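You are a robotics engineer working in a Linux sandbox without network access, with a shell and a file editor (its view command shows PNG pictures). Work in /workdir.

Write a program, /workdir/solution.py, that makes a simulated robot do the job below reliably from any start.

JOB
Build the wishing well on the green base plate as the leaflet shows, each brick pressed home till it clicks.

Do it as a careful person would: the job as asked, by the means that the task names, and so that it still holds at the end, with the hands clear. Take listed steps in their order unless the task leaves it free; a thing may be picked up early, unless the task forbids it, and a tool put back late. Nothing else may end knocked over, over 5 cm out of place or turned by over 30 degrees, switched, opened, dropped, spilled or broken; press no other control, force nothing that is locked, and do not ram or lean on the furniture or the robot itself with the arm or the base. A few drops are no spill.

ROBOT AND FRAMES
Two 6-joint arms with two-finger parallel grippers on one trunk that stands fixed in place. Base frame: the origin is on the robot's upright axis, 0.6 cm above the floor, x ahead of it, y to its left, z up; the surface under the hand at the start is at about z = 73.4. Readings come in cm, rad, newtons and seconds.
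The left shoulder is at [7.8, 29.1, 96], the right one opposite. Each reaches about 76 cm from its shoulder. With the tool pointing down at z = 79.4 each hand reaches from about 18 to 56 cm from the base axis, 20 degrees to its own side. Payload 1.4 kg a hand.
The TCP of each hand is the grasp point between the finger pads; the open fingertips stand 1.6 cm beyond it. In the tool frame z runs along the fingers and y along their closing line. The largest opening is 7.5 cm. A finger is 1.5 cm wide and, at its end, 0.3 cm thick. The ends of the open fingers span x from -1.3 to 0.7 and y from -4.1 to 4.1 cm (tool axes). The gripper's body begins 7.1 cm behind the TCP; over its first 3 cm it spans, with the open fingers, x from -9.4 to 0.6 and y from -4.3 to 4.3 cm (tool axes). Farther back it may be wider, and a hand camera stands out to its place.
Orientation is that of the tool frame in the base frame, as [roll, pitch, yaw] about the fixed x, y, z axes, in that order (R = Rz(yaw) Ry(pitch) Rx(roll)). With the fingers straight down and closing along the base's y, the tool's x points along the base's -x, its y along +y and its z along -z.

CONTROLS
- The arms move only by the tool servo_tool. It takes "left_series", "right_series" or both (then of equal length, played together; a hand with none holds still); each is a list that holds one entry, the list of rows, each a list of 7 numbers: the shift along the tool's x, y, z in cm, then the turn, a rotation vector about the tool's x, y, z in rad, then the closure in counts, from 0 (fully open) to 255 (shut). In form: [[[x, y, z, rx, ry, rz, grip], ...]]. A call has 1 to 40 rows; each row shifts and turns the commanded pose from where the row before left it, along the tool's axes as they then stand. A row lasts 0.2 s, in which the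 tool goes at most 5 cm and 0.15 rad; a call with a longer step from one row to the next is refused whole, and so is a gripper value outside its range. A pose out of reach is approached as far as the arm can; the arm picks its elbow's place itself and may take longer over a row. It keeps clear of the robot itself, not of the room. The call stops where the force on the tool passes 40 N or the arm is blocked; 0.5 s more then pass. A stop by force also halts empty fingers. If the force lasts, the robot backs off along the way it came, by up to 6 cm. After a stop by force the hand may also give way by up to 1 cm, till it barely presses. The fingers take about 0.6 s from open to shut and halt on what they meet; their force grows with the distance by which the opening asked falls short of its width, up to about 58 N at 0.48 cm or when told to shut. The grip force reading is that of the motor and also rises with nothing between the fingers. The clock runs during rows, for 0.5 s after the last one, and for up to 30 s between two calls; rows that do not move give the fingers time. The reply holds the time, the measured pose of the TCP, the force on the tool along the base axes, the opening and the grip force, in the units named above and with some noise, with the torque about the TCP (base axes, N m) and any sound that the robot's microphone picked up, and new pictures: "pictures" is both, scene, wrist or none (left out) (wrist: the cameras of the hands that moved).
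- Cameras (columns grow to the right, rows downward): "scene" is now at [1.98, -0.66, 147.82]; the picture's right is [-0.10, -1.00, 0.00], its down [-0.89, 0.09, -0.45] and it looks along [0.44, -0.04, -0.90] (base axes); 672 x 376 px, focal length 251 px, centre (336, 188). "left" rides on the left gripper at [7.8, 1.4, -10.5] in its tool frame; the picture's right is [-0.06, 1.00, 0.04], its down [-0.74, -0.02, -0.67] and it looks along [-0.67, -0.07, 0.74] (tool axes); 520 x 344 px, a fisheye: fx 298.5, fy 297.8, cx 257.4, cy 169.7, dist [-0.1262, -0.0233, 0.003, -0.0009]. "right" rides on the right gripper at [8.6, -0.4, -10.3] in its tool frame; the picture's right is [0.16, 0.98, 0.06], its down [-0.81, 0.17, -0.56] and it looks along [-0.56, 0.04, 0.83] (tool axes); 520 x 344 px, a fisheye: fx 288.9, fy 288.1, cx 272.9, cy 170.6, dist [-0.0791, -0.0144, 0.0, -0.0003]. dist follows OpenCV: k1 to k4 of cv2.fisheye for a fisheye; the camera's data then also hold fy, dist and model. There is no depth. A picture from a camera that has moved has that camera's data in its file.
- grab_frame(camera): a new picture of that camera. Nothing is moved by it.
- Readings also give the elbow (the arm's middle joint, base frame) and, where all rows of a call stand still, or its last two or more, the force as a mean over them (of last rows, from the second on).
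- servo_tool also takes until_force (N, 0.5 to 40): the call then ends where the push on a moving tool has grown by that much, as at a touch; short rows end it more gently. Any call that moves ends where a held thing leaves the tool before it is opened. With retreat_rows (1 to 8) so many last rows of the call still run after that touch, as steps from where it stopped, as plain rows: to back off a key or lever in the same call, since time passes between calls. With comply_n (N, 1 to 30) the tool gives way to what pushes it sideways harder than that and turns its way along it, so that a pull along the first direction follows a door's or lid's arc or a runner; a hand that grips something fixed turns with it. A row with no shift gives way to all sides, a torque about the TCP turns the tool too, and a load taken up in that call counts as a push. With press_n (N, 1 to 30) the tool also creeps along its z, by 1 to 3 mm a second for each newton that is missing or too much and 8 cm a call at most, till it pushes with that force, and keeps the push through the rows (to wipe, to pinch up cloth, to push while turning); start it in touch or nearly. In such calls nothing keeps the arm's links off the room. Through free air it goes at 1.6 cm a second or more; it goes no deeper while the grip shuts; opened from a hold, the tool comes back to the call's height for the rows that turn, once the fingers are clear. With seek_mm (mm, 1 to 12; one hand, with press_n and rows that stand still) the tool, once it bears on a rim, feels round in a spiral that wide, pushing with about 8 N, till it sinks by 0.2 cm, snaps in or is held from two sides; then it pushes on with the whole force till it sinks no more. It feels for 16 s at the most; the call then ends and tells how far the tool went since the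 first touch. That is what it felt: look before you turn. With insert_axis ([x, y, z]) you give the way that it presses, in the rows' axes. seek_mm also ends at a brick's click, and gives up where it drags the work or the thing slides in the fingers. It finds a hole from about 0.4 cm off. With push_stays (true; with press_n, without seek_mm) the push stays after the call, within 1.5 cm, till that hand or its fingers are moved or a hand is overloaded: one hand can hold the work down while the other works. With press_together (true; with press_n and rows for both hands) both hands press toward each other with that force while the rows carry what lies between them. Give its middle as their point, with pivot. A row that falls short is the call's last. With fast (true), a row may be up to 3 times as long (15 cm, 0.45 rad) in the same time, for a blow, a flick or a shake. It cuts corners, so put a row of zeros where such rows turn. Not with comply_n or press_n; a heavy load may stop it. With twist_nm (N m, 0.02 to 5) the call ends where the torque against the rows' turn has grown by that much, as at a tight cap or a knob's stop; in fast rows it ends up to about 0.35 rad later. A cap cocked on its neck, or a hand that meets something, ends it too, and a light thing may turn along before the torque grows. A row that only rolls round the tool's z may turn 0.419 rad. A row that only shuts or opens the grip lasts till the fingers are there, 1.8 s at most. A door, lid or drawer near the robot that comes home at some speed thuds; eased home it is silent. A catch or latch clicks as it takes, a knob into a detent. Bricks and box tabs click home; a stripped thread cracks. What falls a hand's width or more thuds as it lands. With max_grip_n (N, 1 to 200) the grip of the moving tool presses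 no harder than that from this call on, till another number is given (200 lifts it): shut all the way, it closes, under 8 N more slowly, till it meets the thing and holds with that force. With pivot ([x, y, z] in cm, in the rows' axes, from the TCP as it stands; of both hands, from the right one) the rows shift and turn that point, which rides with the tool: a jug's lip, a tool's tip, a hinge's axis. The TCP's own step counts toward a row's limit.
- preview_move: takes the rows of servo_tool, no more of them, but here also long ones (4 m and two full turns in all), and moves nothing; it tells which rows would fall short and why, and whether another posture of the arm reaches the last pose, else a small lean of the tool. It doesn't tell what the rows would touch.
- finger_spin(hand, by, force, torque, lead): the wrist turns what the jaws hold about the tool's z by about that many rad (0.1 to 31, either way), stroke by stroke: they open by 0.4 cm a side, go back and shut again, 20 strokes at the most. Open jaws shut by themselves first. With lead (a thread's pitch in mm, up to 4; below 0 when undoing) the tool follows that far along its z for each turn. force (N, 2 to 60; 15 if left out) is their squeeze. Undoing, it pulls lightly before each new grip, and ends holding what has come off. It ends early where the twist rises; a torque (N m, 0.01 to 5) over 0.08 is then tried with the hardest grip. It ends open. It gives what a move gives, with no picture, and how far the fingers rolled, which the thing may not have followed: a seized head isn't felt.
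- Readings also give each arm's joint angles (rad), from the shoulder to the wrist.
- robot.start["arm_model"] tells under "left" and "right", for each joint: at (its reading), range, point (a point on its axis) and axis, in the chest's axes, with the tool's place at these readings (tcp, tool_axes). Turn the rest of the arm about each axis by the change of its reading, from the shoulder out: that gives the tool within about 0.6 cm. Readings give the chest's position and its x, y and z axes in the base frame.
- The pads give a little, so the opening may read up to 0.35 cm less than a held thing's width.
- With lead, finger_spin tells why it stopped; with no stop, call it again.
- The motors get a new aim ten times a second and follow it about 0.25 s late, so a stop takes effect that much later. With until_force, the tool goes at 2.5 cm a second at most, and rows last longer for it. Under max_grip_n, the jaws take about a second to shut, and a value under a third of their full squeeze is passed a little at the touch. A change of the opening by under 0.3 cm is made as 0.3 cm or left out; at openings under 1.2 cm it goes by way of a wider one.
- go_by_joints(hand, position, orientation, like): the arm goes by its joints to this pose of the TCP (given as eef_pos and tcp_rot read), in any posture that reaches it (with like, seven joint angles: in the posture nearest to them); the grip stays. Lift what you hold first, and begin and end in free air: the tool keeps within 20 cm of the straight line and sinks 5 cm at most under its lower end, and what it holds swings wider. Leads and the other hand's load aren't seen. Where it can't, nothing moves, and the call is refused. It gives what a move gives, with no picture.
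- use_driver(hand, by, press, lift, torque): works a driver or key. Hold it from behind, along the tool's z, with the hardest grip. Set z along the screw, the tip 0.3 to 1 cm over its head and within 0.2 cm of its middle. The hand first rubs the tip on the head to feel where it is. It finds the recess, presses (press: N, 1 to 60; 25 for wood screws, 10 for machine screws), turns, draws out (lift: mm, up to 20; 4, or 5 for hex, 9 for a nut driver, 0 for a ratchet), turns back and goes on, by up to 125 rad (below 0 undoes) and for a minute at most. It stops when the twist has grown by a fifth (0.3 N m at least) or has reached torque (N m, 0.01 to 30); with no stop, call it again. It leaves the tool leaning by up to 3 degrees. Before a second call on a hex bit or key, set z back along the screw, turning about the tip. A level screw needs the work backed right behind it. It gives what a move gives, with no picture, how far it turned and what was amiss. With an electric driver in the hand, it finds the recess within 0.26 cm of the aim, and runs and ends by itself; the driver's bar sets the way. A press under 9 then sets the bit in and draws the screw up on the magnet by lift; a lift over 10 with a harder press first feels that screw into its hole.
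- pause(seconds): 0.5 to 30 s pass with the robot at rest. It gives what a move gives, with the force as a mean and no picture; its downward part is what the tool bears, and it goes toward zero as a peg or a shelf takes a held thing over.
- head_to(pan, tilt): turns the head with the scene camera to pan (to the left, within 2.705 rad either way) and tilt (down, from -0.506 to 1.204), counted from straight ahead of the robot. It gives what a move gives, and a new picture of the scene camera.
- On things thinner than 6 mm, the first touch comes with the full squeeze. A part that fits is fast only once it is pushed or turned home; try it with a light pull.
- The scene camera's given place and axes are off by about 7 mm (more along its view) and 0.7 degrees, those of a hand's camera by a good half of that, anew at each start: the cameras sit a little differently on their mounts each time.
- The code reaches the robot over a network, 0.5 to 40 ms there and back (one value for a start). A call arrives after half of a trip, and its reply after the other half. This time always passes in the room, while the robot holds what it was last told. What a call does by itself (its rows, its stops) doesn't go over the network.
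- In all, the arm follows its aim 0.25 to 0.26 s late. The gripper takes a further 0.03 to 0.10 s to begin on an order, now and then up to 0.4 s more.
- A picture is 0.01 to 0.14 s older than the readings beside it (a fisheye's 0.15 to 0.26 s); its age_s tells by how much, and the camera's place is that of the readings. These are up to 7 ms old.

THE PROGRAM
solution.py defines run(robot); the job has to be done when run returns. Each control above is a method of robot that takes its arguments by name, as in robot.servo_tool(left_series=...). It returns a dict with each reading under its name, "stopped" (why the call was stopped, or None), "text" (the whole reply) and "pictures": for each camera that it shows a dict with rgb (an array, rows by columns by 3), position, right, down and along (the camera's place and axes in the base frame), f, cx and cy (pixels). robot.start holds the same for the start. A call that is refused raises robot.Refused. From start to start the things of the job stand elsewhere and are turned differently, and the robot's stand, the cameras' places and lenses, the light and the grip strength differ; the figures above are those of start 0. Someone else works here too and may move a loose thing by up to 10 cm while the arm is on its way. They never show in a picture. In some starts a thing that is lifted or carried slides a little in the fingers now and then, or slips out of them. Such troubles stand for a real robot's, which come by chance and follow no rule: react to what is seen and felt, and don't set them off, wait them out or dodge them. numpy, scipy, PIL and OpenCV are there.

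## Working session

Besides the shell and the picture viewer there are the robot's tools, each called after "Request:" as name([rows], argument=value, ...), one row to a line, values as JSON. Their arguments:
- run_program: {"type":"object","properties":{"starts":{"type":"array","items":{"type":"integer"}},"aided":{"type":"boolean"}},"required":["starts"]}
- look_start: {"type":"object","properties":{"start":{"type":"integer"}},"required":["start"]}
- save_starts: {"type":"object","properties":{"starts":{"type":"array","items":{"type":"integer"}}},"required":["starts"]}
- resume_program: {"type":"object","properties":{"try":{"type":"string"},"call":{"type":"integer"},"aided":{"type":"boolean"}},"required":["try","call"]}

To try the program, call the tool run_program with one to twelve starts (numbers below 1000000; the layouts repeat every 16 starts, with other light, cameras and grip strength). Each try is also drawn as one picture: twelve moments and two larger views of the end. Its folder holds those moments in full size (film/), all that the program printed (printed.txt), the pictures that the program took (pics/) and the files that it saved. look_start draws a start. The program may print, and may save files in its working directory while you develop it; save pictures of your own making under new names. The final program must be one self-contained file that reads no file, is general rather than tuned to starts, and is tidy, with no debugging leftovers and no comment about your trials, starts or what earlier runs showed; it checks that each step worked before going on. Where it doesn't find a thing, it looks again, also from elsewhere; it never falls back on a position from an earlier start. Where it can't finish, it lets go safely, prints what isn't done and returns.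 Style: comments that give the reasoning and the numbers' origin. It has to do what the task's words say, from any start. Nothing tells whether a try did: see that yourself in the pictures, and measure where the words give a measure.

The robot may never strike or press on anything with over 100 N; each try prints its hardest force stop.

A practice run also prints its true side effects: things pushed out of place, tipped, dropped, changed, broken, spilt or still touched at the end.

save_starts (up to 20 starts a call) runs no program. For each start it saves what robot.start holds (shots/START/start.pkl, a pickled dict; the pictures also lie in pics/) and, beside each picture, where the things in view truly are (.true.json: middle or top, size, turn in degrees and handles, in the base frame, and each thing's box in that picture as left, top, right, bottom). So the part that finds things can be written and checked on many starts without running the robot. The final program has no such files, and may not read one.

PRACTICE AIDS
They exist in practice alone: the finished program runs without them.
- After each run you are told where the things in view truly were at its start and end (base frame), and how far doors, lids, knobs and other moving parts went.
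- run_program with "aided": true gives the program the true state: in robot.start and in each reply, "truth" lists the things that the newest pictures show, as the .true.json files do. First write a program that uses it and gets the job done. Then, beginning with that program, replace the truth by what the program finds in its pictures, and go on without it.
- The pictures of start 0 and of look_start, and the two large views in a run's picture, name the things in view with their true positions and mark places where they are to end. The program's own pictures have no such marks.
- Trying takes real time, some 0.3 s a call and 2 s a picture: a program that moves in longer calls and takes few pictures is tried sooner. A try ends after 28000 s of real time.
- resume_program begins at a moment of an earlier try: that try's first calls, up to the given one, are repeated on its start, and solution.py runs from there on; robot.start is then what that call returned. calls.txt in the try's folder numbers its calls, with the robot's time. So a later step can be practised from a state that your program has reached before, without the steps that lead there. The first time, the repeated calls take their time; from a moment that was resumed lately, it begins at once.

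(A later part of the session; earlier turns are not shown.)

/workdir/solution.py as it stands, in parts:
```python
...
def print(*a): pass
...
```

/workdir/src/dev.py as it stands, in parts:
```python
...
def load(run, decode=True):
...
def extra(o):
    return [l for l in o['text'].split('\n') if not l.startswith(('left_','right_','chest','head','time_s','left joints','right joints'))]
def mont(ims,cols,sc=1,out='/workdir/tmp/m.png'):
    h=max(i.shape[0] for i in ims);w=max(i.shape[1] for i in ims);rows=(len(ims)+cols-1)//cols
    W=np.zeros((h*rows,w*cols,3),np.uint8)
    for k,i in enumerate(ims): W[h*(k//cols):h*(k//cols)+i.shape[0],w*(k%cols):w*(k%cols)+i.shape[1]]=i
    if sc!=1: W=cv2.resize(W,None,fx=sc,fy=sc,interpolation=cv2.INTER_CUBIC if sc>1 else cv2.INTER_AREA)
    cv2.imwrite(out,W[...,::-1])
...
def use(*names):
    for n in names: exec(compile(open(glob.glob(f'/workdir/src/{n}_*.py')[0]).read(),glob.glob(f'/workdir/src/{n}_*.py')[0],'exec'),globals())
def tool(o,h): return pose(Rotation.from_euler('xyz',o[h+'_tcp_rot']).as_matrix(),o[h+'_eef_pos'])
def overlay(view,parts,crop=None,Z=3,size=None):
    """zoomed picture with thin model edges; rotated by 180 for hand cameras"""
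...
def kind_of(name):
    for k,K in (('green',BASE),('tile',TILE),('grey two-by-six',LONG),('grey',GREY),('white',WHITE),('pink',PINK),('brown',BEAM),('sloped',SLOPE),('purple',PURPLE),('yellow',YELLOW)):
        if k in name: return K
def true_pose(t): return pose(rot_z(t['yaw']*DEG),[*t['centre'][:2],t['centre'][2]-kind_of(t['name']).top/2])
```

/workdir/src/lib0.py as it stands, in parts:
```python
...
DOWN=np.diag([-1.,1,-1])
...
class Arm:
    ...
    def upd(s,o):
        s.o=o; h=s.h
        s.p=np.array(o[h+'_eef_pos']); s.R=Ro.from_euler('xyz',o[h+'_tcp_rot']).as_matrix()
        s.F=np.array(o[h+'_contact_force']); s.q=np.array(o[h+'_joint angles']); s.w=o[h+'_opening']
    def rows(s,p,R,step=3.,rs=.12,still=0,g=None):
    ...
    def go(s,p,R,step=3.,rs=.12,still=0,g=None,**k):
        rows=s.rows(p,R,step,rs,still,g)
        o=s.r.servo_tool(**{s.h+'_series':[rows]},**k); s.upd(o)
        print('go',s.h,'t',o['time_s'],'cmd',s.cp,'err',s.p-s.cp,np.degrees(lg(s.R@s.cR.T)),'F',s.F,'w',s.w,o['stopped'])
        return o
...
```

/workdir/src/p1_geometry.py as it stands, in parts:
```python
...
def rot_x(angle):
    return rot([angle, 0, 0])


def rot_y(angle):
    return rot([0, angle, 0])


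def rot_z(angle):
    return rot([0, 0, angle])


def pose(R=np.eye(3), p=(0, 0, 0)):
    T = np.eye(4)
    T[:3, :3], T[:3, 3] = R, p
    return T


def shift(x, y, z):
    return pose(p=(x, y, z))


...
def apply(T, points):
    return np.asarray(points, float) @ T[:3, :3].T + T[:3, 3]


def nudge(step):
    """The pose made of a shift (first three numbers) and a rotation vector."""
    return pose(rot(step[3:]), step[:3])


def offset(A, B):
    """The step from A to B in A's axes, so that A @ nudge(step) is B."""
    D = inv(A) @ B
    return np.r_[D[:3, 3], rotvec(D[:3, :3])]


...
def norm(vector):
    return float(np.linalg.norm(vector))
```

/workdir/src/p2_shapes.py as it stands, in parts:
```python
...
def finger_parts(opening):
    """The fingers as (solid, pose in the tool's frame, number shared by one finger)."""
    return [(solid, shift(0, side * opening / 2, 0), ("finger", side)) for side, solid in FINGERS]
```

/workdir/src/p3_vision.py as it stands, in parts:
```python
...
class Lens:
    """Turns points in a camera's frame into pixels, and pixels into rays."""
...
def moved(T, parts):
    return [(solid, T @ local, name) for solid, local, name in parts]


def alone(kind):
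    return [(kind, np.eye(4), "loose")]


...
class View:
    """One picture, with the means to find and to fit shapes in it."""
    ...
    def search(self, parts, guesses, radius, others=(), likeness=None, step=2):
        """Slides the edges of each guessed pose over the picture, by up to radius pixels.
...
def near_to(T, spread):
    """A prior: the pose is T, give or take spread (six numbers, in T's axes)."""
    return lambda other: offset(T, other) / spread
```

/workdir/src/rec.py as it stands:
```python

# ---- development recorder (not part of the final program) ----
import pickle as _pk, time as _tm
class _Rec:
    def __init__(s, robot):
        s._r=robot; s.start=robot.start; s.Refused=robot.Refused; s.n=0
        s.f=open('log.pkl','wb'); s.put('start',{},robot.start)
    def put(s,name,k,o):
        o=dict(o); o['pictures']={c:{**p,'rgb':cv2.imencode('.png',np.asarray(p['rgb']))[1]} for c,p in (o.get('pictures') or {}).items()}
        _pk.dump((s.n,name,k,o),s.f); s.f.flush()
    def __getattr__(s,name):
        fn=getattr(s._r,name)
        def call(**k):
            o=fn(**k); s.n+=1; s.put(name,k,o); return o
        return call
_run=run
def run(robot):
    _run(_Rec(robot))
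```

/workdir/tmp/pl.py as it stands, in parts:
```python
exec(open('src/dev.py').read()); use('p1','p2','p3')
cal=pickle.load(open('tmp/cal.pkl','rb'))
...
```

View /workdir/tmp/m.png

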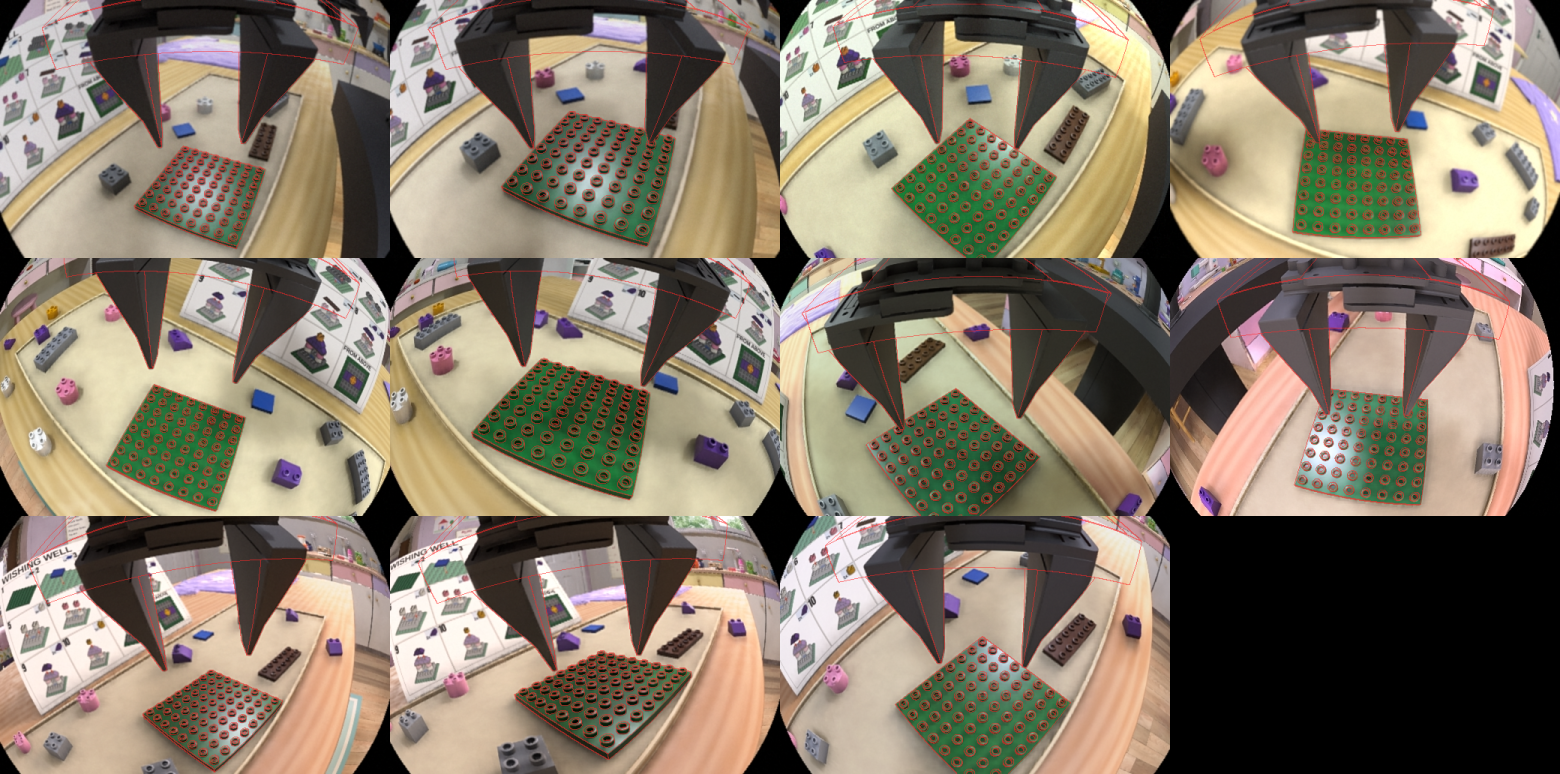

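```bash
cd /workdir && export OMP_NUM_THREADS=1 OPENBLAS_NUM_THREADS=1 && cat > src/p4_kinematics.py <<'E'
# --------------------------------------------------------------------------------------
# The arms' geometry (from arm_model)
# --------------------------------------------------------------------------------------

# A posture is six angles: the base's turn, the upper arm's lean, the elbow's bend, and the
# wrist's pitch, sideways lean and roll.
UPPER_ARM, FOREARM, SHOULDER_OUT, WRIST_LINK = 26.4, 25.224, 2.0, 7.4
WRIST_TO_TCP = np.array([4.4, 0.0, 16.63])
LOWEST = np.array([-2.5, -1.5, 0.15, -1.28, -1.5, -2.05])
HIGHEST = np.array([2.5, 2.0, 2.8, 1.77, 1.5, 2.05])


def arm_base(side):
    return np.array([6.0, 30.0 * side, 96.0])


def arm_points(side, q):
    """Shoulder, elbow, forearm's end and wrist in the base frame."""
    leans = np.cumsum(q[1:4])
    lengths = np.array([UPPER_ARM, FOREARM, WRIST_LINK])
    out = SHOULDER_OUT + np.r_[0, np.cumsum(lengths * np.sin(leans))]
    up = np.r_[0, np.cumsum(lengths * np.cos(leans))]
    return arm_base(side) + np.c_[out * np.cos(q[0]), out * np.sin(q[0]), up]


def tool_pose(side, q):
    R = rot_z(q[0]) @ rot_y(q[1] + q[2] + q[3] - np.pi) @ rot_x(q[4]) @ rot_z(q[5]) @ DOWN
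    return pose(R, arm_points(side, q)[3] + R @ WRIST_TO_TCP)


def posture(side, T):
    """The inverse of tool_pose. Out of reach, the elbow's bend is 0."""
    wrist = T[:3, 3] - T[:3, :3] @ WRIST_TO_TCP - arm_base(side)
    turn = np.arctan2(wrist[1], wrist[0])
    M = rot_z(-turn) @ T[:3, :3] @ DOWN
    pitch = np.arctan2(M[0, 2], M[2, 2])
    out = np.hypot(wrist[0], wrist[1]) - SHOULDER_OUT + WRIST_LINK * np.sin(pitch)
    up = wrist[2] + WRIST_LINK * np.cos(pitch)
    stretch = (out ** 2 + up ** 2 - UPPER_ARM ** 2 - FOREARM ** 2) / (2 * UPPER_ARM * FOREARM)
    bend = np.arccos(min(1, max(-1, stretch)))
    lean = np.arctan2(out, up) - np.arctan2(FOREARM * np.sin(bend),
                                            UPPER_ARM + FOREARM * np.cos(bend))
    return np.array([turn, lean, bend, pitch + np.pi - lean - bend,
                     -np.arcsin(M[1, 2]), np.arctan2(M[1, 0], M[1, 1])])


def leeway(q):
    """How far the posture is from the nearest end of a joint's range."""
    return min((q - LOWEST).min(), (HIGHEST - q).min())


def jacobian(side, q):
    """The TCP's shift and turn (base axes) for each joint's turn."""
    T = tool_pose(side, q)
    steps = np.array([offset(T, tool_pose(side, q + d * 1e-4)) / 1e-4 for d in np.eye(6)]).T
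    return np.r_[T[:3, :3] @ steps[:3], T[:3, :3] @ steps[3:]]


E
cat > tmp/stiff.py <<'E'
exec(open('src/dev.py').read()); use('p1','p4')
D=[]
for run in sorted(glob.glob('runs/00[457]_*')):
    L=load(run,False)
    for h,s in(('left',1),('right',-1)):
        aim=tool(L[0][3],h); valid=True
        for n,name,k,o in L[1:]:
            if name!='servo_tool' or h+'_series' not in k: continue
            rows=k[h+'_series'][0]
            for r in rows: aim=aim@nudge(np.array(r[:6],float))
            if o['stopped'] or 'press_n' in k or 'row' in ' '.join(extra(o)): valid=False
            if not valid: break
            T=tool(o,h); q=posture(s,T); dq=posture(s,aim)-q
            F=np.r_[np.array(o[h+'_contact_force']),np.array(o[h+'_torque'])*100]
            D.append(np.r_[dq,jacobian(s,q).T@F/100,s,len(D)])
        print(run,h,len(D))
D=np.array(D)
import matplotlib; matplotlib.use('Agg'); import matplotlib.pyplot as plt
f,ax=plt.subplots(2,3,figsize=(12,7))
for j in range(6): ax.flat[j].scatter(D[:,j],D[:,6+j],c=D[:,13],s=8,cmap='jet'); ax.flat[j].grid(); print(j,np.polyfit(D[:,j],D[:,6+j],1))
plt.savefig('tmp/m.png',dpi=90)
E
python tmp/stiff.py
```

```text
runs/004_start8 left 0
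runs/004_start8 right 0
runs/005_start8 left 1
runs/005_start8 right 3
runs/007_start19 left 22
runs/007_start19 right 37
runs/007_start22 left 53
runs/007_start22 right 65
runs/007_start27 left 81
runs/007_start27 right 93
runs/007_start30 left 106
runs/007_start30 right 120Traceback (most recent call last):
  File "/workdir/tmp/stiff.py", line 18, in <module>
    import matplotlib; matplotlib.use('Agg'); import matplotlib.pyplot as plt
    ^^^^^^^^^^^^^^^^^
ModuleNotFoundError: No module named 'matplotlib'
```

```bash
cd /workdir && export OMP_NUM_THREADS=1 OPENBLAS_NUM_THREADS=1 && cat >> src/dev.py <<'E'
def scat(x,y,c=None,W=380,H=280,title=''):
    x=np.asarray(x,float);y=np.asarray(y,float)
    im=np.full((H,W,3),255,np.uint8); x0,x1,y0,y1=min(x.min(),0),max(x.max(),0),min(y.min(),0),max(y.max(),0)
    X=lambda v:int(20+(v-x0)/(x1-x0+1e-9)*(W-40)); Y=lambda v:int(H-20-(v-y0)/(y1-y0+1e-9)*(H-50))
    cv2.line(im,(X(0),0),(X(0),H),(200,200,200));cv2.line(im,(0,Y(0)),(W,Y(0)),(200,200,200))
    cols=[(220,0,0),(0,150,0),(0,0,230),(200,150,0),(160,0,200),(0,170,170),(0,0,0),(128,128,128)]
    for i in range(len(x)): cv2.circle(im,(X(x[i]),Y(y[i])),2,cols[int(c[i])%8] if c is not None else (0,0,0),-1)
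    cv2.putText(im,'%s x %.3g..%.3g y %.3g..%.3g'%(title,x0,x1,y0,y1),(4,14),0,.42,(0,0,0)); return im
E
sed -i '/^import matplotlib/,$d' tmp/stiff.py && cat >> tmp/stiff.py <<'E'
for j in range(6): print(j,np.polyfit(D[:,j],D[:,6+j],1))
mont([scat(D[:,j],D[:,6+j],D[:,13],title=str(j)) for j in range(6)],3)
E
sed -i 's/,s,len(D)\])/,s,hash(run)%4*2+(s>0)])/; /print(run,h,len(D))/d' tmp/stiff.py; python tmp/stiff.py
```

```text
0 [-9.22  0.03]
1 [13.34  0.06]
2 [-14.47   0.05]
3 [10.53  0.05]
4 [-0.71  0.  ]
5 [-2.16 -0.01]
```

View /workdir/tmp/m.png

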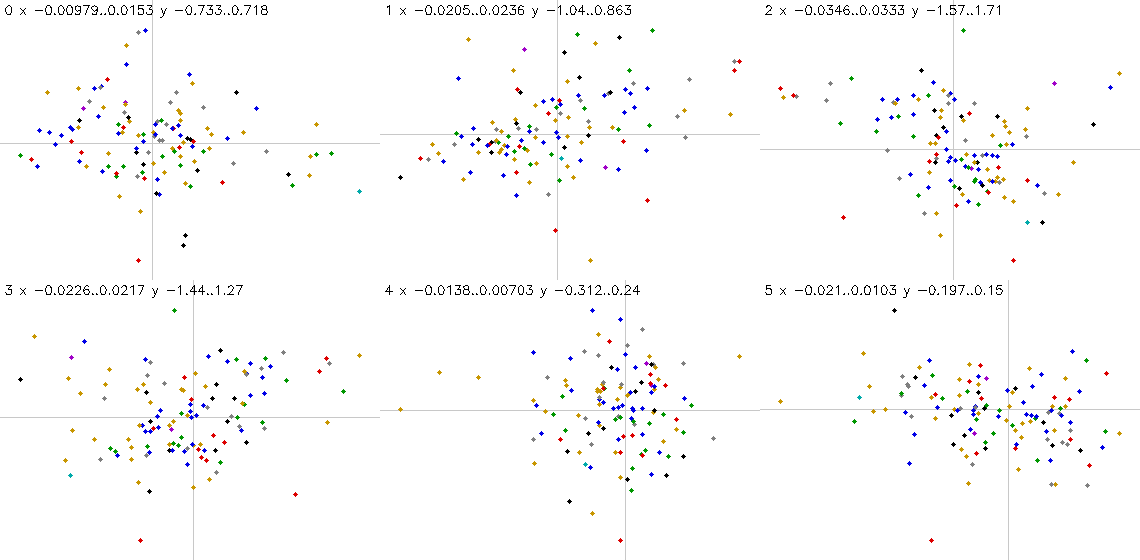

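```bash
cd /workdir && cat > src/lib1.py <<'E'
np.set_printoptions(precision=2,suppress=True,linewidth=200)
def extra(o):
    return [l for l in o['text'].split('\n') if not l.startswith(('left_','right_','chest','head','time_s','left joints','right joints'))]
class Arm:
    def __init__(s,robot,h):
        s.r=robot; s.h=h; s.side=1 if h=='left' else -1; s.upd(robot.start); s.aim=s.T.copy(); s.g=0
        s.lag=np.array([[-.004,-.008,-.006,-.006,-.002,-.008],[.004,.004,.008,.006,.002,.004]])
    def upd(s,o):
        s.o=o; h=s.h
        s.T=pose(Rotation.from_euler('xyz',o[h+'_tcp_rot']).as_matrix(),o[h+'_eef_pos']); s.q=posture(s.side,s.T)
        s.F=np.array(o.get(h+'_mean force',o[h+'_contact_force'])); s.w=o[h+'_opening']
    def send(s,poses,still=0,g=None,**k):
        if g is not None: s.g=g
        rows=[]
        for T in poses:
            d=offset(s.aim,T); n=int(max(norm(d[:3])/4.8,norm(d[3:])/.145))+1; A=s.aim
            for i in range(1,n+1):
                B=A@nudge(d*i/n); rows.append([*map(float,offset(s.aim,B)),s.g]); s.aim=B
        rows+=[[0,0,0,0,0,0,s.g]]*still
        while len(rows)>40:
            s.r.servo_tool(**{s.h+'_series':[rows[:36]]}); rows=rows[36:]
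        o=s.r.servo_tool(**{s.h+'_series':[rows]},**k); s.upd(o)
        if o['stopped']: s.aim=s.T.copy()
        if o['stopped'] or any(extra(o)): print('   !',o['time_s'],o['stopped'],extra(o))
        return o
    def far(s,T,**k):
        q0=posture(s.side,s.aim); q1=posture(s.side,T); assert leeway(q1)>0,q1
        n=int(max(norm(T[:3,3]-s.aim[:3,3])/3.5,np.abs(q1-q0).max()/.12))+1
        return s.send([tool_pose(s.side,q0+(q1-q0)*i/n) for i in range(1,n+1)],**k)
    def line(s,T,step=2.,**k):
        d=offset(s.aim,T); n=int(max(norm(d[:3])/step,norm(d[3:])/.1))+1
        return s.send([s.aim@nudge(d*i/n) for i in range(1,n+1)],**k)
    def fine(s,T,**k):
        qt=posture(s.side,T); need=qt-s.q; up=(need>0).astype(int); j=np.arange(6); act=np.abs(need)>.0009
        qc=np.where(act,qt+s.lag[up,j],s.q+s.lag.mean(0))
        o=s.line(tool_pose(s.side,qc),step=.5,**k)
        s.lag[up[act],j[act]]=(qc-s.q)[act]
        return o
def down(side,p,roll=0,tilt=0):
    return pose(rot_z(np.arctan2(p[1]-30*side,p[0]-6))@rot_y(-tilt)@rot_z(roll)@DOWN,p)
E
cat > tmp/e1.py <<'E'
import pickle
def run(robot):
    A={h:Arm(robot,h) for h in('left','right')}; out=[]
    def park(a):
        az=a.side*1.3; a.far(pose(rot_z(az)@DOWN,np.array([6,30*a.side,95])+rot_z(az)@[22,0,0]))
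    for a in A.values(): park(a)
    pl=[t for t in robot.start['truth'] if 'green' in t['name']][0]; pc=np.array(pl['centre']); floor=pc[2]-.53
    o=robot.head_to(pan=-.1,tilt=1.05); pts=np.array([t['centre'][:2] for t in o['truth']])
    rs=np.random.RandomState(1)
    def rec(a,tag,**k): out.append(dict(tag=tag,h=a.h,aim=a.aim.copy(),T=a.T.copy(),F=a.F,M=a.o[a.h+'_torque'],n=robot.n,**k))
    for a in A.values():
        u=pc[:2]-[6,30*a.side]; u/=norm(u)
        c=[pc[:2]+(rot_z(t)[:2,:2]@u)*10.5 for t in(1.9,2.2,-1.9,-2.2)]
        i=max(range(4),key=lambda i:np.linalg.norm(pts-c[i],axis=1).min()); p=c[i]; roll=1.6 if i<2 else -1.6
        if leeway(posture(a.side,down(a.side,[*p,floor+8],roll)))<.03: continue
        a.far(down(a.side,[*p,floor+8],roll),g=255,still=2)
        a.line(down(a.side,[*p,floor+4],roll),still=2,pictures='wrist'); T0=a.aim.copy(); rec(a,'free')
        for i in range(8):
            T=T0@nudge(rs.normal(0,1,6)*[.15,.15,.15,.01,.01,.01])
            for k in range(3):
                q0=a.q; a.fine(T,still=(0,2)[i%2]); rec(a,'fine',goal=T,q0=q0,k=k,i=i)
        a.line(down(a.side,[*p,floor+.5],roll),step=.5,still=4,pictures='wrist'); rec(a,'press'); T0=a.aim.copy()
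        for d in (2,4,6): a.line(shift(0,0,-d)@T0,step=.7,still=4,pictures='wrist'); rec(a,'press')
        T1=shift(0,0,-4.5)@T0
        for k in range(5):
            for sg in (1,-1):
                a.line(T1@nudge(np.eye(6)[k]*sg*(1 if k<3 else .06)),step=.7,still=4); rec(a,'press')
        a.line(T0,step=.7,still=4,pictures='wrist'); rec(a,'press')
        a.line(shift(0,0,7)@T0); park(a)
    pickle.dump(out,open('out.pkl','wb'))
E
cat src/p1_*.py src/p4_*.py src/lib1.py tmp/e1.py src/rec.py > solution.py
```

```text
(no output)
```

Request:
run_program(starts=[8,27], aided=true)

```text
start 8: the program ran to its end; ended at 148 s after 91 calls; force stops 3, the hardest at 46 N; side effects: none; picture: runs/008_start8/film.png
truly, at the start (base frame, cm): green base plate middle [38.7, 4.9, 75.7], turned 83.0 degrees; blue two-by-two building tile middle [48.3, -12.7, 75.5], turned -159.0 degrees; grey two-by-six brick middle [38.9, -29.7, 76.4], turned -20.0 degrees; grey two-by-six brick middle [47.2, 28.8, 76.4], turned 178.0 degrees; grey two-by-two brick middle [37.8, 23.5, 76.4], turned -67.0 degrees; grey two-by-two brick middle [42.8, 18.2, 76.4], turned 44.0 degrees; white round brick middle [32.0, 31.4, 76.4], turned 15.0 degrees; white round brick middle [39.8, 35.7, 76.4], turned -30.0 degrees; pink round brick middle [44.2, -23.8, 76.4], turned 162.0 degrees; pink round brick middle [50.1, 11.2, 76.4], turned 108.0 degrees; brown two-by-six building plate middle [36.2, -8.6, 75.7], turned -163.0 degrees; purple two-by-two brick middle [24.2, 36.0, 75.9], turned 138.0 degrees; purple two-by-two sloped brick middle [26.3, -19.8, 75.9], turned -16.0 degrees; purple two-by-two sloped brick middle [27.1, 0.3, 75.9], turned 156.0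 degrees; purple two-by-two sloped brick middle [23.4, 28.6, 75.9], turned -32.0 degrees; purple two-by-two sloped brick middle [51.8, -2.7, 76.4], turned 168.0 degrees
truly, at the end (base frame, cm): green base plate middle [38.8, 4.9, 75.7], turned 83.0 degrees; blue two-by-two building tile middle [48.4, -12.8, 75.5], turned -159.0 degrees; grey two-by-six brick middle [39.0, -29.8, 76.4], turned -20.0 degrees; grey two-by-six brick middle [47.3, 28.8, 76.4], turned 178.0 degrees; grey two-by-two brick middle [38.0, 23.5, 76.4], turned -67.0 degrees; grey two-by-two brick middle [34.2, 15.6, 76.4], turned 38.0 degrees; white round brick middle [32.2, 31.4, 76.4], turned 15.0 degrees; white round brick middle [40.0, 35.7, 76.4], turned -30.0 degrees; pink round brick middle [44.3, -23.8, 76.4], turned 162.0 degrees; pink round brick middle [50.3, 11.2, 76.4], turned 108.0 degrees; brown two-by-six building plate middle [36.3, -8.6, 75.7], turned -163.0 degrees; purple two-by-two brick middle [24.2, 36.0, 75.9], turned 138.0 degrees; purple two-by-two sloped brick middle [26.3, -19.8, 75.9], turned -16.0 degrees; purple two-by-two sloped brick middle [27.1, 0.3, 75.9], turned 156.0 degrees; purple two-by-two sloped brick middle [23.4, 28.6, 75.9], turned -32.0 degrees; purple two-by-two sloped brick middle [52.0, -2.8, 76.4], turned 168.0 degrees
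 at 46 N']
   ! 71.8 None ['stops so far: 3, the hardest at 46 N']
   ! 81.7 None ['stops so far: 3, the hardest at 46 N']
   ! 83.2 None ['stops so far: 3, the hardest at 46 N']
   ! 84.1 None ['stops so far: 3, the hardest at 46 N']
   ! 84.8 None ['stops so far: 3, the hardest at 46 N']
   ! 86.0 None ['stops so far: 3, the hardest at 46 N']
   ! 87.3 None ['stops so far: 3, the hardest at 46 N']
   ! 88.6 None ['stops so far: 3, the hardest at 46 N']
   ! 89.8 None ['stops so far: 3, the hardest at 46 N']
   ! 90.5 None ['stops so far: 3, the hardest at 46 N']
   ! 91.2 None ['stops so far: 3, the hardest at 46 N']
   ! 91.9 None ['stops so far: 3, the hardest at 46 N']
   ! 93.2 None ['stops so far: 3, the hardest at 46 N']
   ! 94.4 None ['stops so far: 3, the hardest at 46 N']
   ! 95.7 None ['stops so far: 3, the hardest at 46 N']
   ! 96.4 None ['stops so far: 3, the hardest at 46 N']
   ! 97.1 None ['stops so far: 3, the hardest at 46 N']
   ! 97.9 None ['stops so far: 3, the hardest at 46 N']
   ! 99.0 None ['stops so far: 3, the hardest at 46 N']
   ! 100.1 None ['stops so far: 3, the hardest at 46 N']
   ! 101.2 None ['stops so far: 3, the hardest at 46 N']
   ! 102.0 None ['stops so far: 3, the hardest at 46 N']
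   ! 102.7 None ['stops so far: 3, the hardest at 46 N']
   ! 103.6 None ['stops so far: 3, the hardest at 46 N']
   ! 104.7 None ['stops so far: 3, the hardest at 46 N']
   ! 105.9 None ['stops so far: 3, the hardest at 46 N']
   ! 107.0 None ['stops so far: 3, the hardest at 46 N']
   ! 109.9 None ['stops so far: 3, the hardest at 46 N']
   ! 111.8 None ['stops so far: 3, the hardest at 46 N']
   ! 113.8 None ['stops so far: 3, the hardest at 46 N']
   ! 115.7 None ['stops so far: 3, the hardest at 46 N']
   ! 117.7 None ['stops so far: 3, the hardest at 46 N']
   ! 119.6 None ['stops so far: 3, the hardest at 46 N']
   ! 121.5 None ['stops so far: 3, the hardest at 46 N']
   ! 123.4 None ['stops so far: 3, the hardest at 46 N']
   ! 125.4 None ['stops so far: 3, the hardest at 46 N']
   ! 127.3 None ['stops so far: 3, the hardest at 46 N']
   ! 129.0 None ['stops so far: 3, the hardest at 46 N']
   ! 130.7 None ['stops so far: 3, the hardest at 46 N']
   ! 132.2 None ['stops so far: 3, the hardest at 46 N']
   ! 134.0 None ['stops so far: 3, the hardest at 46 N']
   ! 136.7 None ['stops so far: 3, the hardest at 46 N']
   ! 138.0 None ['stops so far: 3, the hardest at 46 N']
   ! 147.6 None ['stops so far: 3, the hardest at 46 N']

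start 27: the program ran to its end; ended at 148 s after 90 calls; force stops 0; side effects: none; picture: runs/008_start27/film.png
truly, at the start (base frame, cm): green base plate middle [42.2, 2.6, 74.1], turned 17.0 degrees; blue two-by-two building tile middle [50.0, -7.1, 73.9], turned 139.0 degrees; grey two-by-six brick middle [50.7, -26.6, 74.8], turned 173.0 degrees; grey two-by-six brick middle [39.1, 35.9, 74.8], turned -178.0 degrees; grey two-by-two brick middle [56.5, 5.5, 74.8], turned 10.0 degrees; grey two-by-two brick middle [53.6, 30.4, 74.8], turned 113.0 degrees; white round brick middle [25.8, 44.5, 74.3], turned -92.0 degrees; white round brick middle [40.9, 28.4, 74.8], turned 44.0 degrees; pink round brick middle [34.3, 25.7, 74.8], turned -111.0 degrees; pink round brick middle [38.3, -31.1, 74.8], turned 147.0 degrees; brown two-by-six building plate middle [40.5, -13.2, 74.1], turned -145.0 degrees; purple two-by-two brick middle [42.6, 46.5, 74.3], turned 156.0 degrees; purple two-by-two sloped brick middle [29.4, -16.5, 74.3], turned -85.0 degrees; purple two-by-two sloped brick middle [27.7, 20.4, 74.3], turned -86.0 degrees; purple two-by-two sloped brick middle [51.2, -13.1, 74.8], turned -36.0 degrees; purple two-by-two sloped brick middle [26.6, 31.6, 74.3], turned 165.0 degrees
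truly, at the end (base frame, cm): green base plate middle [42.4, 2.6, 74.1], turned 17.0 degrees; blue two-by-two building tile middle [50.1, -7.1, 73.9], turned 139.0 degrees; grey two-by-six brick middle [50.8, -26.6, 74.8], turned 173.0 degrees; grey two-by-six brick middle [39.2, 35.9, 74.8], turned -178.0 degrees; grey two-by-two brick middle [56.6, 5.4, 74.8], turned 10.0 degrees; grey two-by-two brick middle [53.8, 30.4, 74.8], turned 113.0 degrees; white round brick middle [25.8, 44.5, 74.3], turned -92.0 degrees; white round brick middle [41.0, 28.3, 74.8], turned 44.0 degrees; pink round brick middle [34.4, 25.7, 74.8], turned -111.0 degrees; pink round brick middle [38.4, -31.1, 74.8], turned 147.0 degrees; brown two-by-six building plate middle [40.6, -13.2, 74.1], turned -145.0 degrees; purple two-by-two brick middle [42.6, 46.5, 74.3], turned 156.0 degrees; purple two-by-two sloped brick middle [29.4, -16.5, 74.3], turned -85.0 degrees; purple two-by-two sloped brick middle [27.7, 20.4, 74.3], turned -86.0 degrees; purple two-by-two sloped brick middle [51.3, -13.1, 74.8], turned -36.0 degrees; purple two-by-two sloped brick middle [26.6, 31.6, 74.3], turned 165.0 degrees
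```

```bash
cd /workdir && export OMP_NUM_THREADS=1 OPENBLAS_NUM_THREADS=1 && grep -v "None \['stops so" runs/008_start8/printed.txt | cut -c1-200; sed -i "s/'left joints','right joints'))\]/'left joints','right joints','stops so'))]/" src/lib1.py src/dev.py; cat > tmp/a.py <<'E'
exec(open('src/dev.py').read()); use('p1','p4')
D=[];E=[]
for ri,run in enumerate(sorted(glob.glob('runs/008_*'))):
    out=pickle.load(open(run+'/out.pkl','rb'))
    for r in out:
        s=1 if r['h']=='left' else -1; q=posture(s,r['T']); dq=posture(s,r['aim'])-q
        if r['tag']=='press':
            D.append(np.r_[dq,jacobian(s,q).T@np.r_[r['F'],np.array(r['M'])*100]/100,ri*2+(s>0)])
            if ri==1 and s==1: print(r['T'][:3,3],r['aim'][:3,3]-r['T'][:3,3],np.degrees(offset(r['T'],r['aim'])[3:]),r['F'],r['M'])
        if r['tag']=='fine':
            e=offset(r['goal'],r['T']); E.append(np.r_[r['k'],r['i'],e[:3]*10,np.degrees(e[3:]),(q-posture(s,r['goal']))*1e3])
            if ri==1 and s==1 and r['i']>3: print(r['k'],'need',((posture(s,r['goal'])-r['q0'])*1e3).round(),'got',((q-r['q0'])*1e3).round(),'lag',(dq*1e3).round(),e[:3]*10)
D=np.array(D);E=np.array(E)
for k in range(3): print(k,np.sqrt((E[(E[:,0]==k)&(E[:,1]>1)][:,2:]**2).mean(0)))
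for j in range(6): print(j,np.polyfit(D[:,j],D[:,6+j],1))
mont([scat(D[:,j],D[:,6+j],D[:,12],title=str(j)) for j in range(6)],3)
E
python tmp/a.py
```

```text
   ! 44.8 stopped in row 4 (left hand): the force on the tool passed its limit at 46 N (the readings are from after the stop); the commanded pose is now the measured one ['stops so far: 1, the hardest
   ! 54.4 stopped in row 3 (left hand): the force on the tool passed its limit at 45 N (the readings are from after the stop); the commanded pose is now the measured one ['stops so far: 2, the hardest
   ! 58.3 stopped in row 4 (left hand): the force on the tool passed its limit at 45 N (the readings are from after the stop); the commanded pose is now the measured one ['stops so far: 3, the hardest
0 need [-11.  20. -27.  26.  16.  12.] got [-11.  21. -27.  27.  18.  11.] lag [-2.  6. -6.  5.  1.  5.] [-0.63  0.49  0.39]
1 need [-1. -1.  0. -1. -3.  2.] got [ 0.  1. -1. -2. -2.  1.] lag [-1. -8. -2.  3. -2.  6.] [-0.48 -0.44  0.28]
2 need [-1. -1.  1.  1. -0.  1.] got [ 1. -2. -0.  2. -0. -1.] lag [-4. -7.  0.  5. -0.  8.] [-0.83 -0.5  -0.62]
0 need [ 3. -4.  4. -0.  4.  3.] got [ 4. -4.  7. -6.  2.  8.] lag [-1. -7. -3. 10.  3.  3.] [-0.16 -0.67  0.33]
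1 need [-1.  1. -3.  6.  2. -5.] got [-6. -2. -2.  6.  6.  2.] lag [ 1.  1. -6.  5. -1. -9.] [ 1.1  -0.21 -0.38]
2 need [ 5.  2. -1. -0. -4. -7.] got [  2.   6.  -3.   3.  -2. -10.] lag [ 1.  2. -1.  1. -3. -6.] [0.74 0.47 0.83]
0 need [  8. -10.  32. -41.  -8.   6.] got [  7.  -2.  15. -26.  -9.   6.] lag [  2. -16.  15. -12.  -2.   4.] [ 0.19 -1.82 -0.58]
1 need [  0.  -9.  17. -15.   1.   1.] got [  2. -15.  25. -20.   1.   1.] lag [-0. -9.  7. -7. -1.  4.] [-0.37  0.55 -0.69]
2 need [-1.  6. -7.  5.  0. -0.] got [-1. -1. -1. -1. -0. -1.] lag [  1.   9. -13.  11.  -1.  -0.] [-0.13 -0.19 -1.29]
0 need [ -1.  10. -21.  33.  -2. -29.] got [ -0.  10. -25.  39.   0. -27.] lag [ 1.  9. -9.  5. -4. -9.] [-0.54 -0.15 -0.68]
1 need [-0. -0.  4. -6. -2. -2.] got [  3.  -1.  11. -12.  -4. -10.] lag [-2.  1.  1. -0. -2. -1.] [-0.8   1.26  1.03]
2 need [-4.  1. -7.  7.  2.  8.] got [-2. -0. -5.  6.  1.  5.] lag [ -1.   0. -11.   5.   0.   6.] [-0.26  0.49 -0.07]
[39.08 15.54 76.39] [-0.11 -0.14 -0.72] [-0.21 -0.23 -0.2 ] [-1.03  0.6   4.  ] [0.0, -0.02, -0.01]
[39.06 15.43 76.35] [-0.09 -0.03 -2.68] [-0.2  -1.03 -0.19] [-4.64  4.13 17.23] [0.11, -0.09, 0.01]
[38.96 15.45 76.17] [ 0.01 -0.05 -4.5 ] [ 0.44 -1.78 -0.09] [-7.34  7.21 31.22] [0.29, -0.18, 0.09]
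[38.69 15.47 76.53] [0. 0. 0.] [0. 0. 0.] [0.6 0.5 0.1] [0.0, -0.02, 0.02]
[38.91 15.43 76.07] [-0.32 -0.96 -4.9 ] [ 0.9  -0.97 -0.2 ] [-7.32 10.47 36.55] [0.11, -0.11, 0.03]
[38.97 15.51 76.11] [ 0.38  0.81 -4.94] [ 0.63 -4.29 -0.68] [-7.54  5.44 33.95] [0.31, -0.15, 0.1]
[38.87 15.51 76.  ] [-0.83  0.26 -4.83] [-1.28 -3.33 -0.33] [-6.25  8.63 36.05] [0.25, -0.17, 0.11]
[39.05 15.42 76.15] [ 0.84 -0.4  -4.98] [ 2.45 -2.97 -0.32] [-8.82  8.79 35.18] [0.28, -0.17, 0.09]
[38.56 15.43 76.63] [0. 0. 0.] [0. 0. 0.] [-0.1  0.3  0.6] [-0.03, 0.04, -0.01]
[39.11 15.35 76.41] [-0.14  0.05 -4.24] [ 0.61 -2.92 -0.33] [-6.75  6.17 30.44] [0.33, -0.12, 0.1]
[38.4  15.42 76.44] [0. 0. 0.] [0. 0. 0.] [-8.29  8.97 39.15] [-0.02, 0.01, 0.01]
[38.87 15.35 76.21] [ 0.1   0.05 -5.04] [ 0.78 -3.2  -0.3 ] [-7.51  7.35 33.25] [0.26, -0.21, 0.05]
[38.84 15.39 76.16] [ 0.13  0.01 -4.99] [ 1.17 -3.04  0.06] [-6.52  8.08 35.1 ] [0.35, -0.18, 0.09]
[38.79 15.32 76.07] [ 0.18  0.08 -4.9 ] [ 1.11 -3.72 -0.63] [-7.26  8.72 36.37] [-0.01, -0.08, -0.01]
[38.93 15.3  76.39] [ 0.04  0.1  -0.72] [-0.02 -0.4  -0.37] [0.   1.12 7.86] [0.01, 0.06, -0.01]
0 [0.7  1.49 0.96 0.24 0.14 0.18 1.71 3.41 7.56 6.12 2.44 3.15]
1 [0.68 1.21 0.99 0.25 0.11 0.15 1.84 3.1  4.76 4.12 1.87 3.14]
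2 [0.7  1.52 1.02 0.3  0.11 0.19 2.03 2.78 5.23 4.29 2.02 2.74]
0 [-56.54   0.24]
1 [-67.82  -1.28]
2 [-68.44  -0.5 ]
3 [-8.62  0.26]
4 [-6.74 -0.14]
5 [-6.98 -0.08]
```

View /workdir/tmp/m.png

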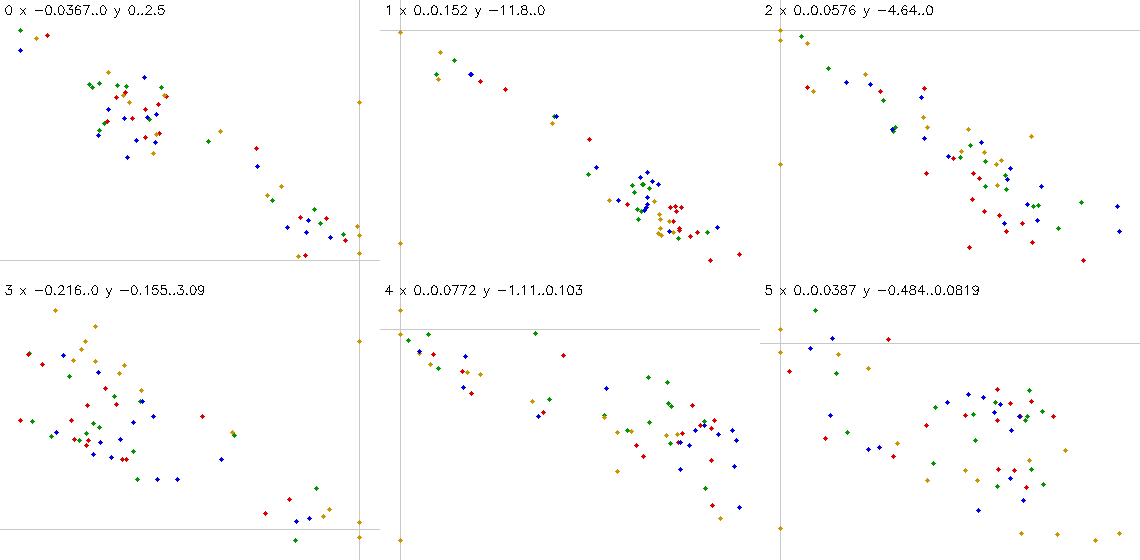

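```bash
cd /workdir && export OMP_NUM_THREADS=1 OPENBLAS_NUM_THREADS=1 && cat > tmp/bias.py <<'E'
exec(open('src/dev.py').read()); use('p1','p2','p3','p4')
cal=pickle.load(open('tmp/cal.pkl','rb')); obs=pickle.load(open('tmp/plobs.pkl','rb')); B={}
for (run,h),CT in cal.items():
    s=1 if h=='left' else -1; O=[o for o in obs if o[:2]==(run,h)]
    def res(x,raw=False):
        P=O[0][6]@nudge(np.r_[x[9:12],0,0,x[12]])
        r=np.array([offset(inv(tool_pose(s,posture(s,o[4])+x[:6])@nudge(np.r_[0,0,0,x[6:9]]))@P,inv(CT)@o[5]) for o in O])
        if raw: return r
        return np.r_[(r/np.r_[.06,.06,.06,.003,.003,.003]).ravel(),x/np.r_[[.03]*6,[sc]*3,[.05]*3,.005]]
    for sc in (1e-5,.006):
        x=least_squares(res,np.zeros(13),diff_step=None,x_scale=.01).x; r=res(x,True)
        print(run[-2:],h[0],np.degrees(x[:9]),'rms',np.sqrt((r[:,:3]**2).mean(0))*10,np.degrees(np.sqrt((r[:,3:]**2).mean(0))))
    B[run,h]=x[:6],CT@inv(nudge(np.r_[0,0,0,x[6:9]]))
pickle.dump(B,open('tmp/bias.pkl','wb'))
E
python tmp/bias.py
```

```text
19 l [ 1.18  0.99 -0.76  2.49 -0.5  -1.55  0.   -0.    0.  ] rms [0.82 0.79 0.53] [0.21 0.34 0.13]
19 l [ 1.19  1.11 -0.99  2.7  -0.47 -1.38  0.08 -0.16  0.3 ] rms [1.03 0.78 0.5 ] [0.19 0.23 0.13]
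19 r [-0.53 -1.06  0.35  0.38 -0.04 -0.91  0.   -0.    0.  ] rms [0.82 0.79 0.27] [0.14 0.11 0.14]
19 r [-0.53 -1.06  0.35  0.38 -0.04 -0.88  0.01 -0.01  0.05] rms [0.82 0.8  0.27] [0.13 0.12 0.14]
22 l [ 0.2  -0.91  1.46 -1.07 -1.09 -2.29  0.   -0.    0.  ] rms [0.45 0.93 0.62] [0.23 0.11 0.14]
22 l [ 0.21 -0.91  1.44 -1.05 -1.07 -2.22  0.06 -0.02  0.14] rms [0.41 0.98 0.61] [0.21 0.11 0.14]
22 r [ 0.98 -1.2   1.62 -1.71 -2.21  0.12  0.   -0.    0.  ] rms [0.97 0.44 0.44] [0.04 0.25 0.12]
22 r [ 0.95 -1.18  1.59 -1.67 -2.09  0.12  0.21 -0.04  0.17] rms [0.93 0.33 0.41] [0.14 0.19 0.12]
27 l [ 1.89  0.24  0.16  1.56 -2.75  0.53  0.   -0.    0.  ] rms [0.98 0.99 0.58] [0.31 0.37 0.19]
27 l [ 1.89  0.35 -0.01  1.76 -2.7   0.66  0.09 -0.22  0.23] rms [1.16 1.06 0.61] [0.27 0.23 0.19]
27 r [-0.93  0.28 -0.12  1.31 -0.    0.67  0.    0.    0.  ] rms [1.1  1.1  1.09] [0.2  0.19 0.15]
27 r [-0.92  0.23 -0.03  1.21  0.    0.82  0.02  0.13  0.22] rms [0.93 0.99 1.1 ] [0.26 0.19 0.16]
30 l [ 1.22  1.35 -1.7   3.59 -0.77 -0.64  0.    0.    0.  ] rms [1.61 1.13 0.44] [0.21 0.18 0.12]
30 l [ 1.24  1.28 -1.54  3.44 -0.79 -0.49  0.    0.12  0.21] rms [1.46 1.07 0.42] [0.25 0.24 0.11]
30 r [ 0.14 -0.11 -0.23  1.18 -1.61 -1.23  0.    0.    0.  ] rms [1.53 0.97 0.66] [0.18 0.15 0.17]
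30 r [ 0.12 -0.23 -0.03  0.94 -1.53 -1.26  0.14  0.28  0.07] rms [1.24 0.66 0.69] [0.26 0.16 0.17]
```

```bash
cd /workdir && export OMP_NUM_THREADS=1 OPENBLAS_NUM_THREADS=1 && cat > tmp/br.py <<'E'
exec(open('src/dev.py').read()); use('p1','p2','p3','p4')
B=pickle.load(open('tmp/bias.pkl','rb')); ims={};fits=[]
for run in sorted(glob.glob('runs/007_*')):
    L=load(run)
    for h,s in(('left',1),('right',-1)):
        os_=[(n,o) for n,_,k,o in L[5:] if h in o['pictures']][4:]
        lens=Lens(os_[0][1]['pictures'][h]); b,CT=B[run,h]
        for n,o in os_:
            T=tool_pose(s,posture(s,tool(o,h))+b)
            if T[2,3]>92: break
            ts=[t for t in o['truth'] if kind_of(t['name']) not in (None,BASE)]
            t=min(ts,key=lambda t:norm(apply(inv(T),t['centre'])[:2])); K=kind_of(t['name'])
            if norm(apply(inv(T),t['centre'])[:2])>3: continue
            v=View(o['pictures'][h],lens); w=o[h+'_opening']; oth=moved(CT,finger_parts(w))+[(PALM,CT,'palm')]
            best=[]
            for k in range(4 if K is SLOPE else 1):
                X0=CT@inv(T)@true_pose(t)@pose(rot_z(k*np.pi/2)); pr=near_to(X0,np.r_[1,1,.5,.012,.012,.1])
                X1=v.search(alone(K),[X0],14,oth)[0][1]
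                X,g=v.fit(alone(K),X1,pr,oth); best.append((g,k,X,X0))
            g,k,X,X0=max(best,key=lambda e:e[0]); d=offset(X0,X)
            dw=(T@inv(CT)@X)[:3,3]-true_pose(t)[:3,3]
            fits.append((run,h,n,K.name,X,X0,dw,np.degrees(d[3:]),g,k))
            ims.setdefault(K.name,[]).append(overlay(v,moved(X,alone(K)),None,3,(84,84)))
pickle.dump(fits,open('tmp/fits.pkl','wb'))
for name in ims:
    F=[f for f in fits if f[3]==name]; a=np.array([np.r_[f[6],f[7]] for f in F])
    print(name,len(F),'mean',a.mean(0),'sd',a.std(0),'gain',np.percentile([f[8] for f in F],[0,50]),[f[9] for f in F] if 'slope' in name else '')
mont([i for name in ims for i in ims[name][1:(4 if 'slope' in name else 3)]][:18],6)
E
python tmp/br.py
```

```text
grey 2x6 brick 8 mean [-0.37 -0.06 -0.14 -0.05  0.08 -0.03] sd [0.37 0.53 0.24 0.39 0.42 0.31] gain [ 86.86 113.14] 
grey 2x2 brick 8 mean [-0.07  0.12 -0.14 -0.04 -0.01  0.16] sd [0.32 0.21 0.15 0.25 0.23 0.55] gain [43.03 56.34] 
white round brick 7 mean [-0.65  0.27 -0.26  0.03  0.04 -0.27] sd [0.32 0.45 0.23 0.41 0.21 0.27] gain [34.54 45.72] 
pink round brick 8 mean [-0.17 -0.04 -0.16  0.06  0.16 -0.52] sd [0.34 0.38 0.26 0.28 0.4  0.42] gain [33.4  50.16] 
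purple 2x2 brick 4 mean [-0.6   0.3  -0.45  0.08  0.15 -0.48] sd [0.36 0.2  0.06 0.23 0.23 0.43] gain [65.37 69.2 ] 
purple slope 16 mean [-0.24 -0.16 -0.11  0.26 -1.04 -0.07] sd [0.37 0.39 0.24 0.4  0.72 0.4 ] gain [50.2  64.13] [0, 0, 0, 0, 0, 0, 0, 0, 0, 0, 0, 0, 0, 0, 0, 0]
blue tile 4 mean [ 0.19 -0.35 -0.18  0.07 -0.38  0.  ] sd [0.21 0.23 0.08 0.2  0.38 0.22] gain [68.4  91.28] 
brown 2x6 plate 4 mean [-0.2  -0.24 -0.19 -0.72 -0.33 -0.21] sd [0.12 0.12 0.08 0.53 0.51 0.32] gain [101.5  114.78] 
yellow round brick 1 mean [-0.64  0.23 -0.32 -0.36  0.07 -0.51] sd [0. 0. 0. 0. 0. 0.] gain [66.28 66.28] 
```

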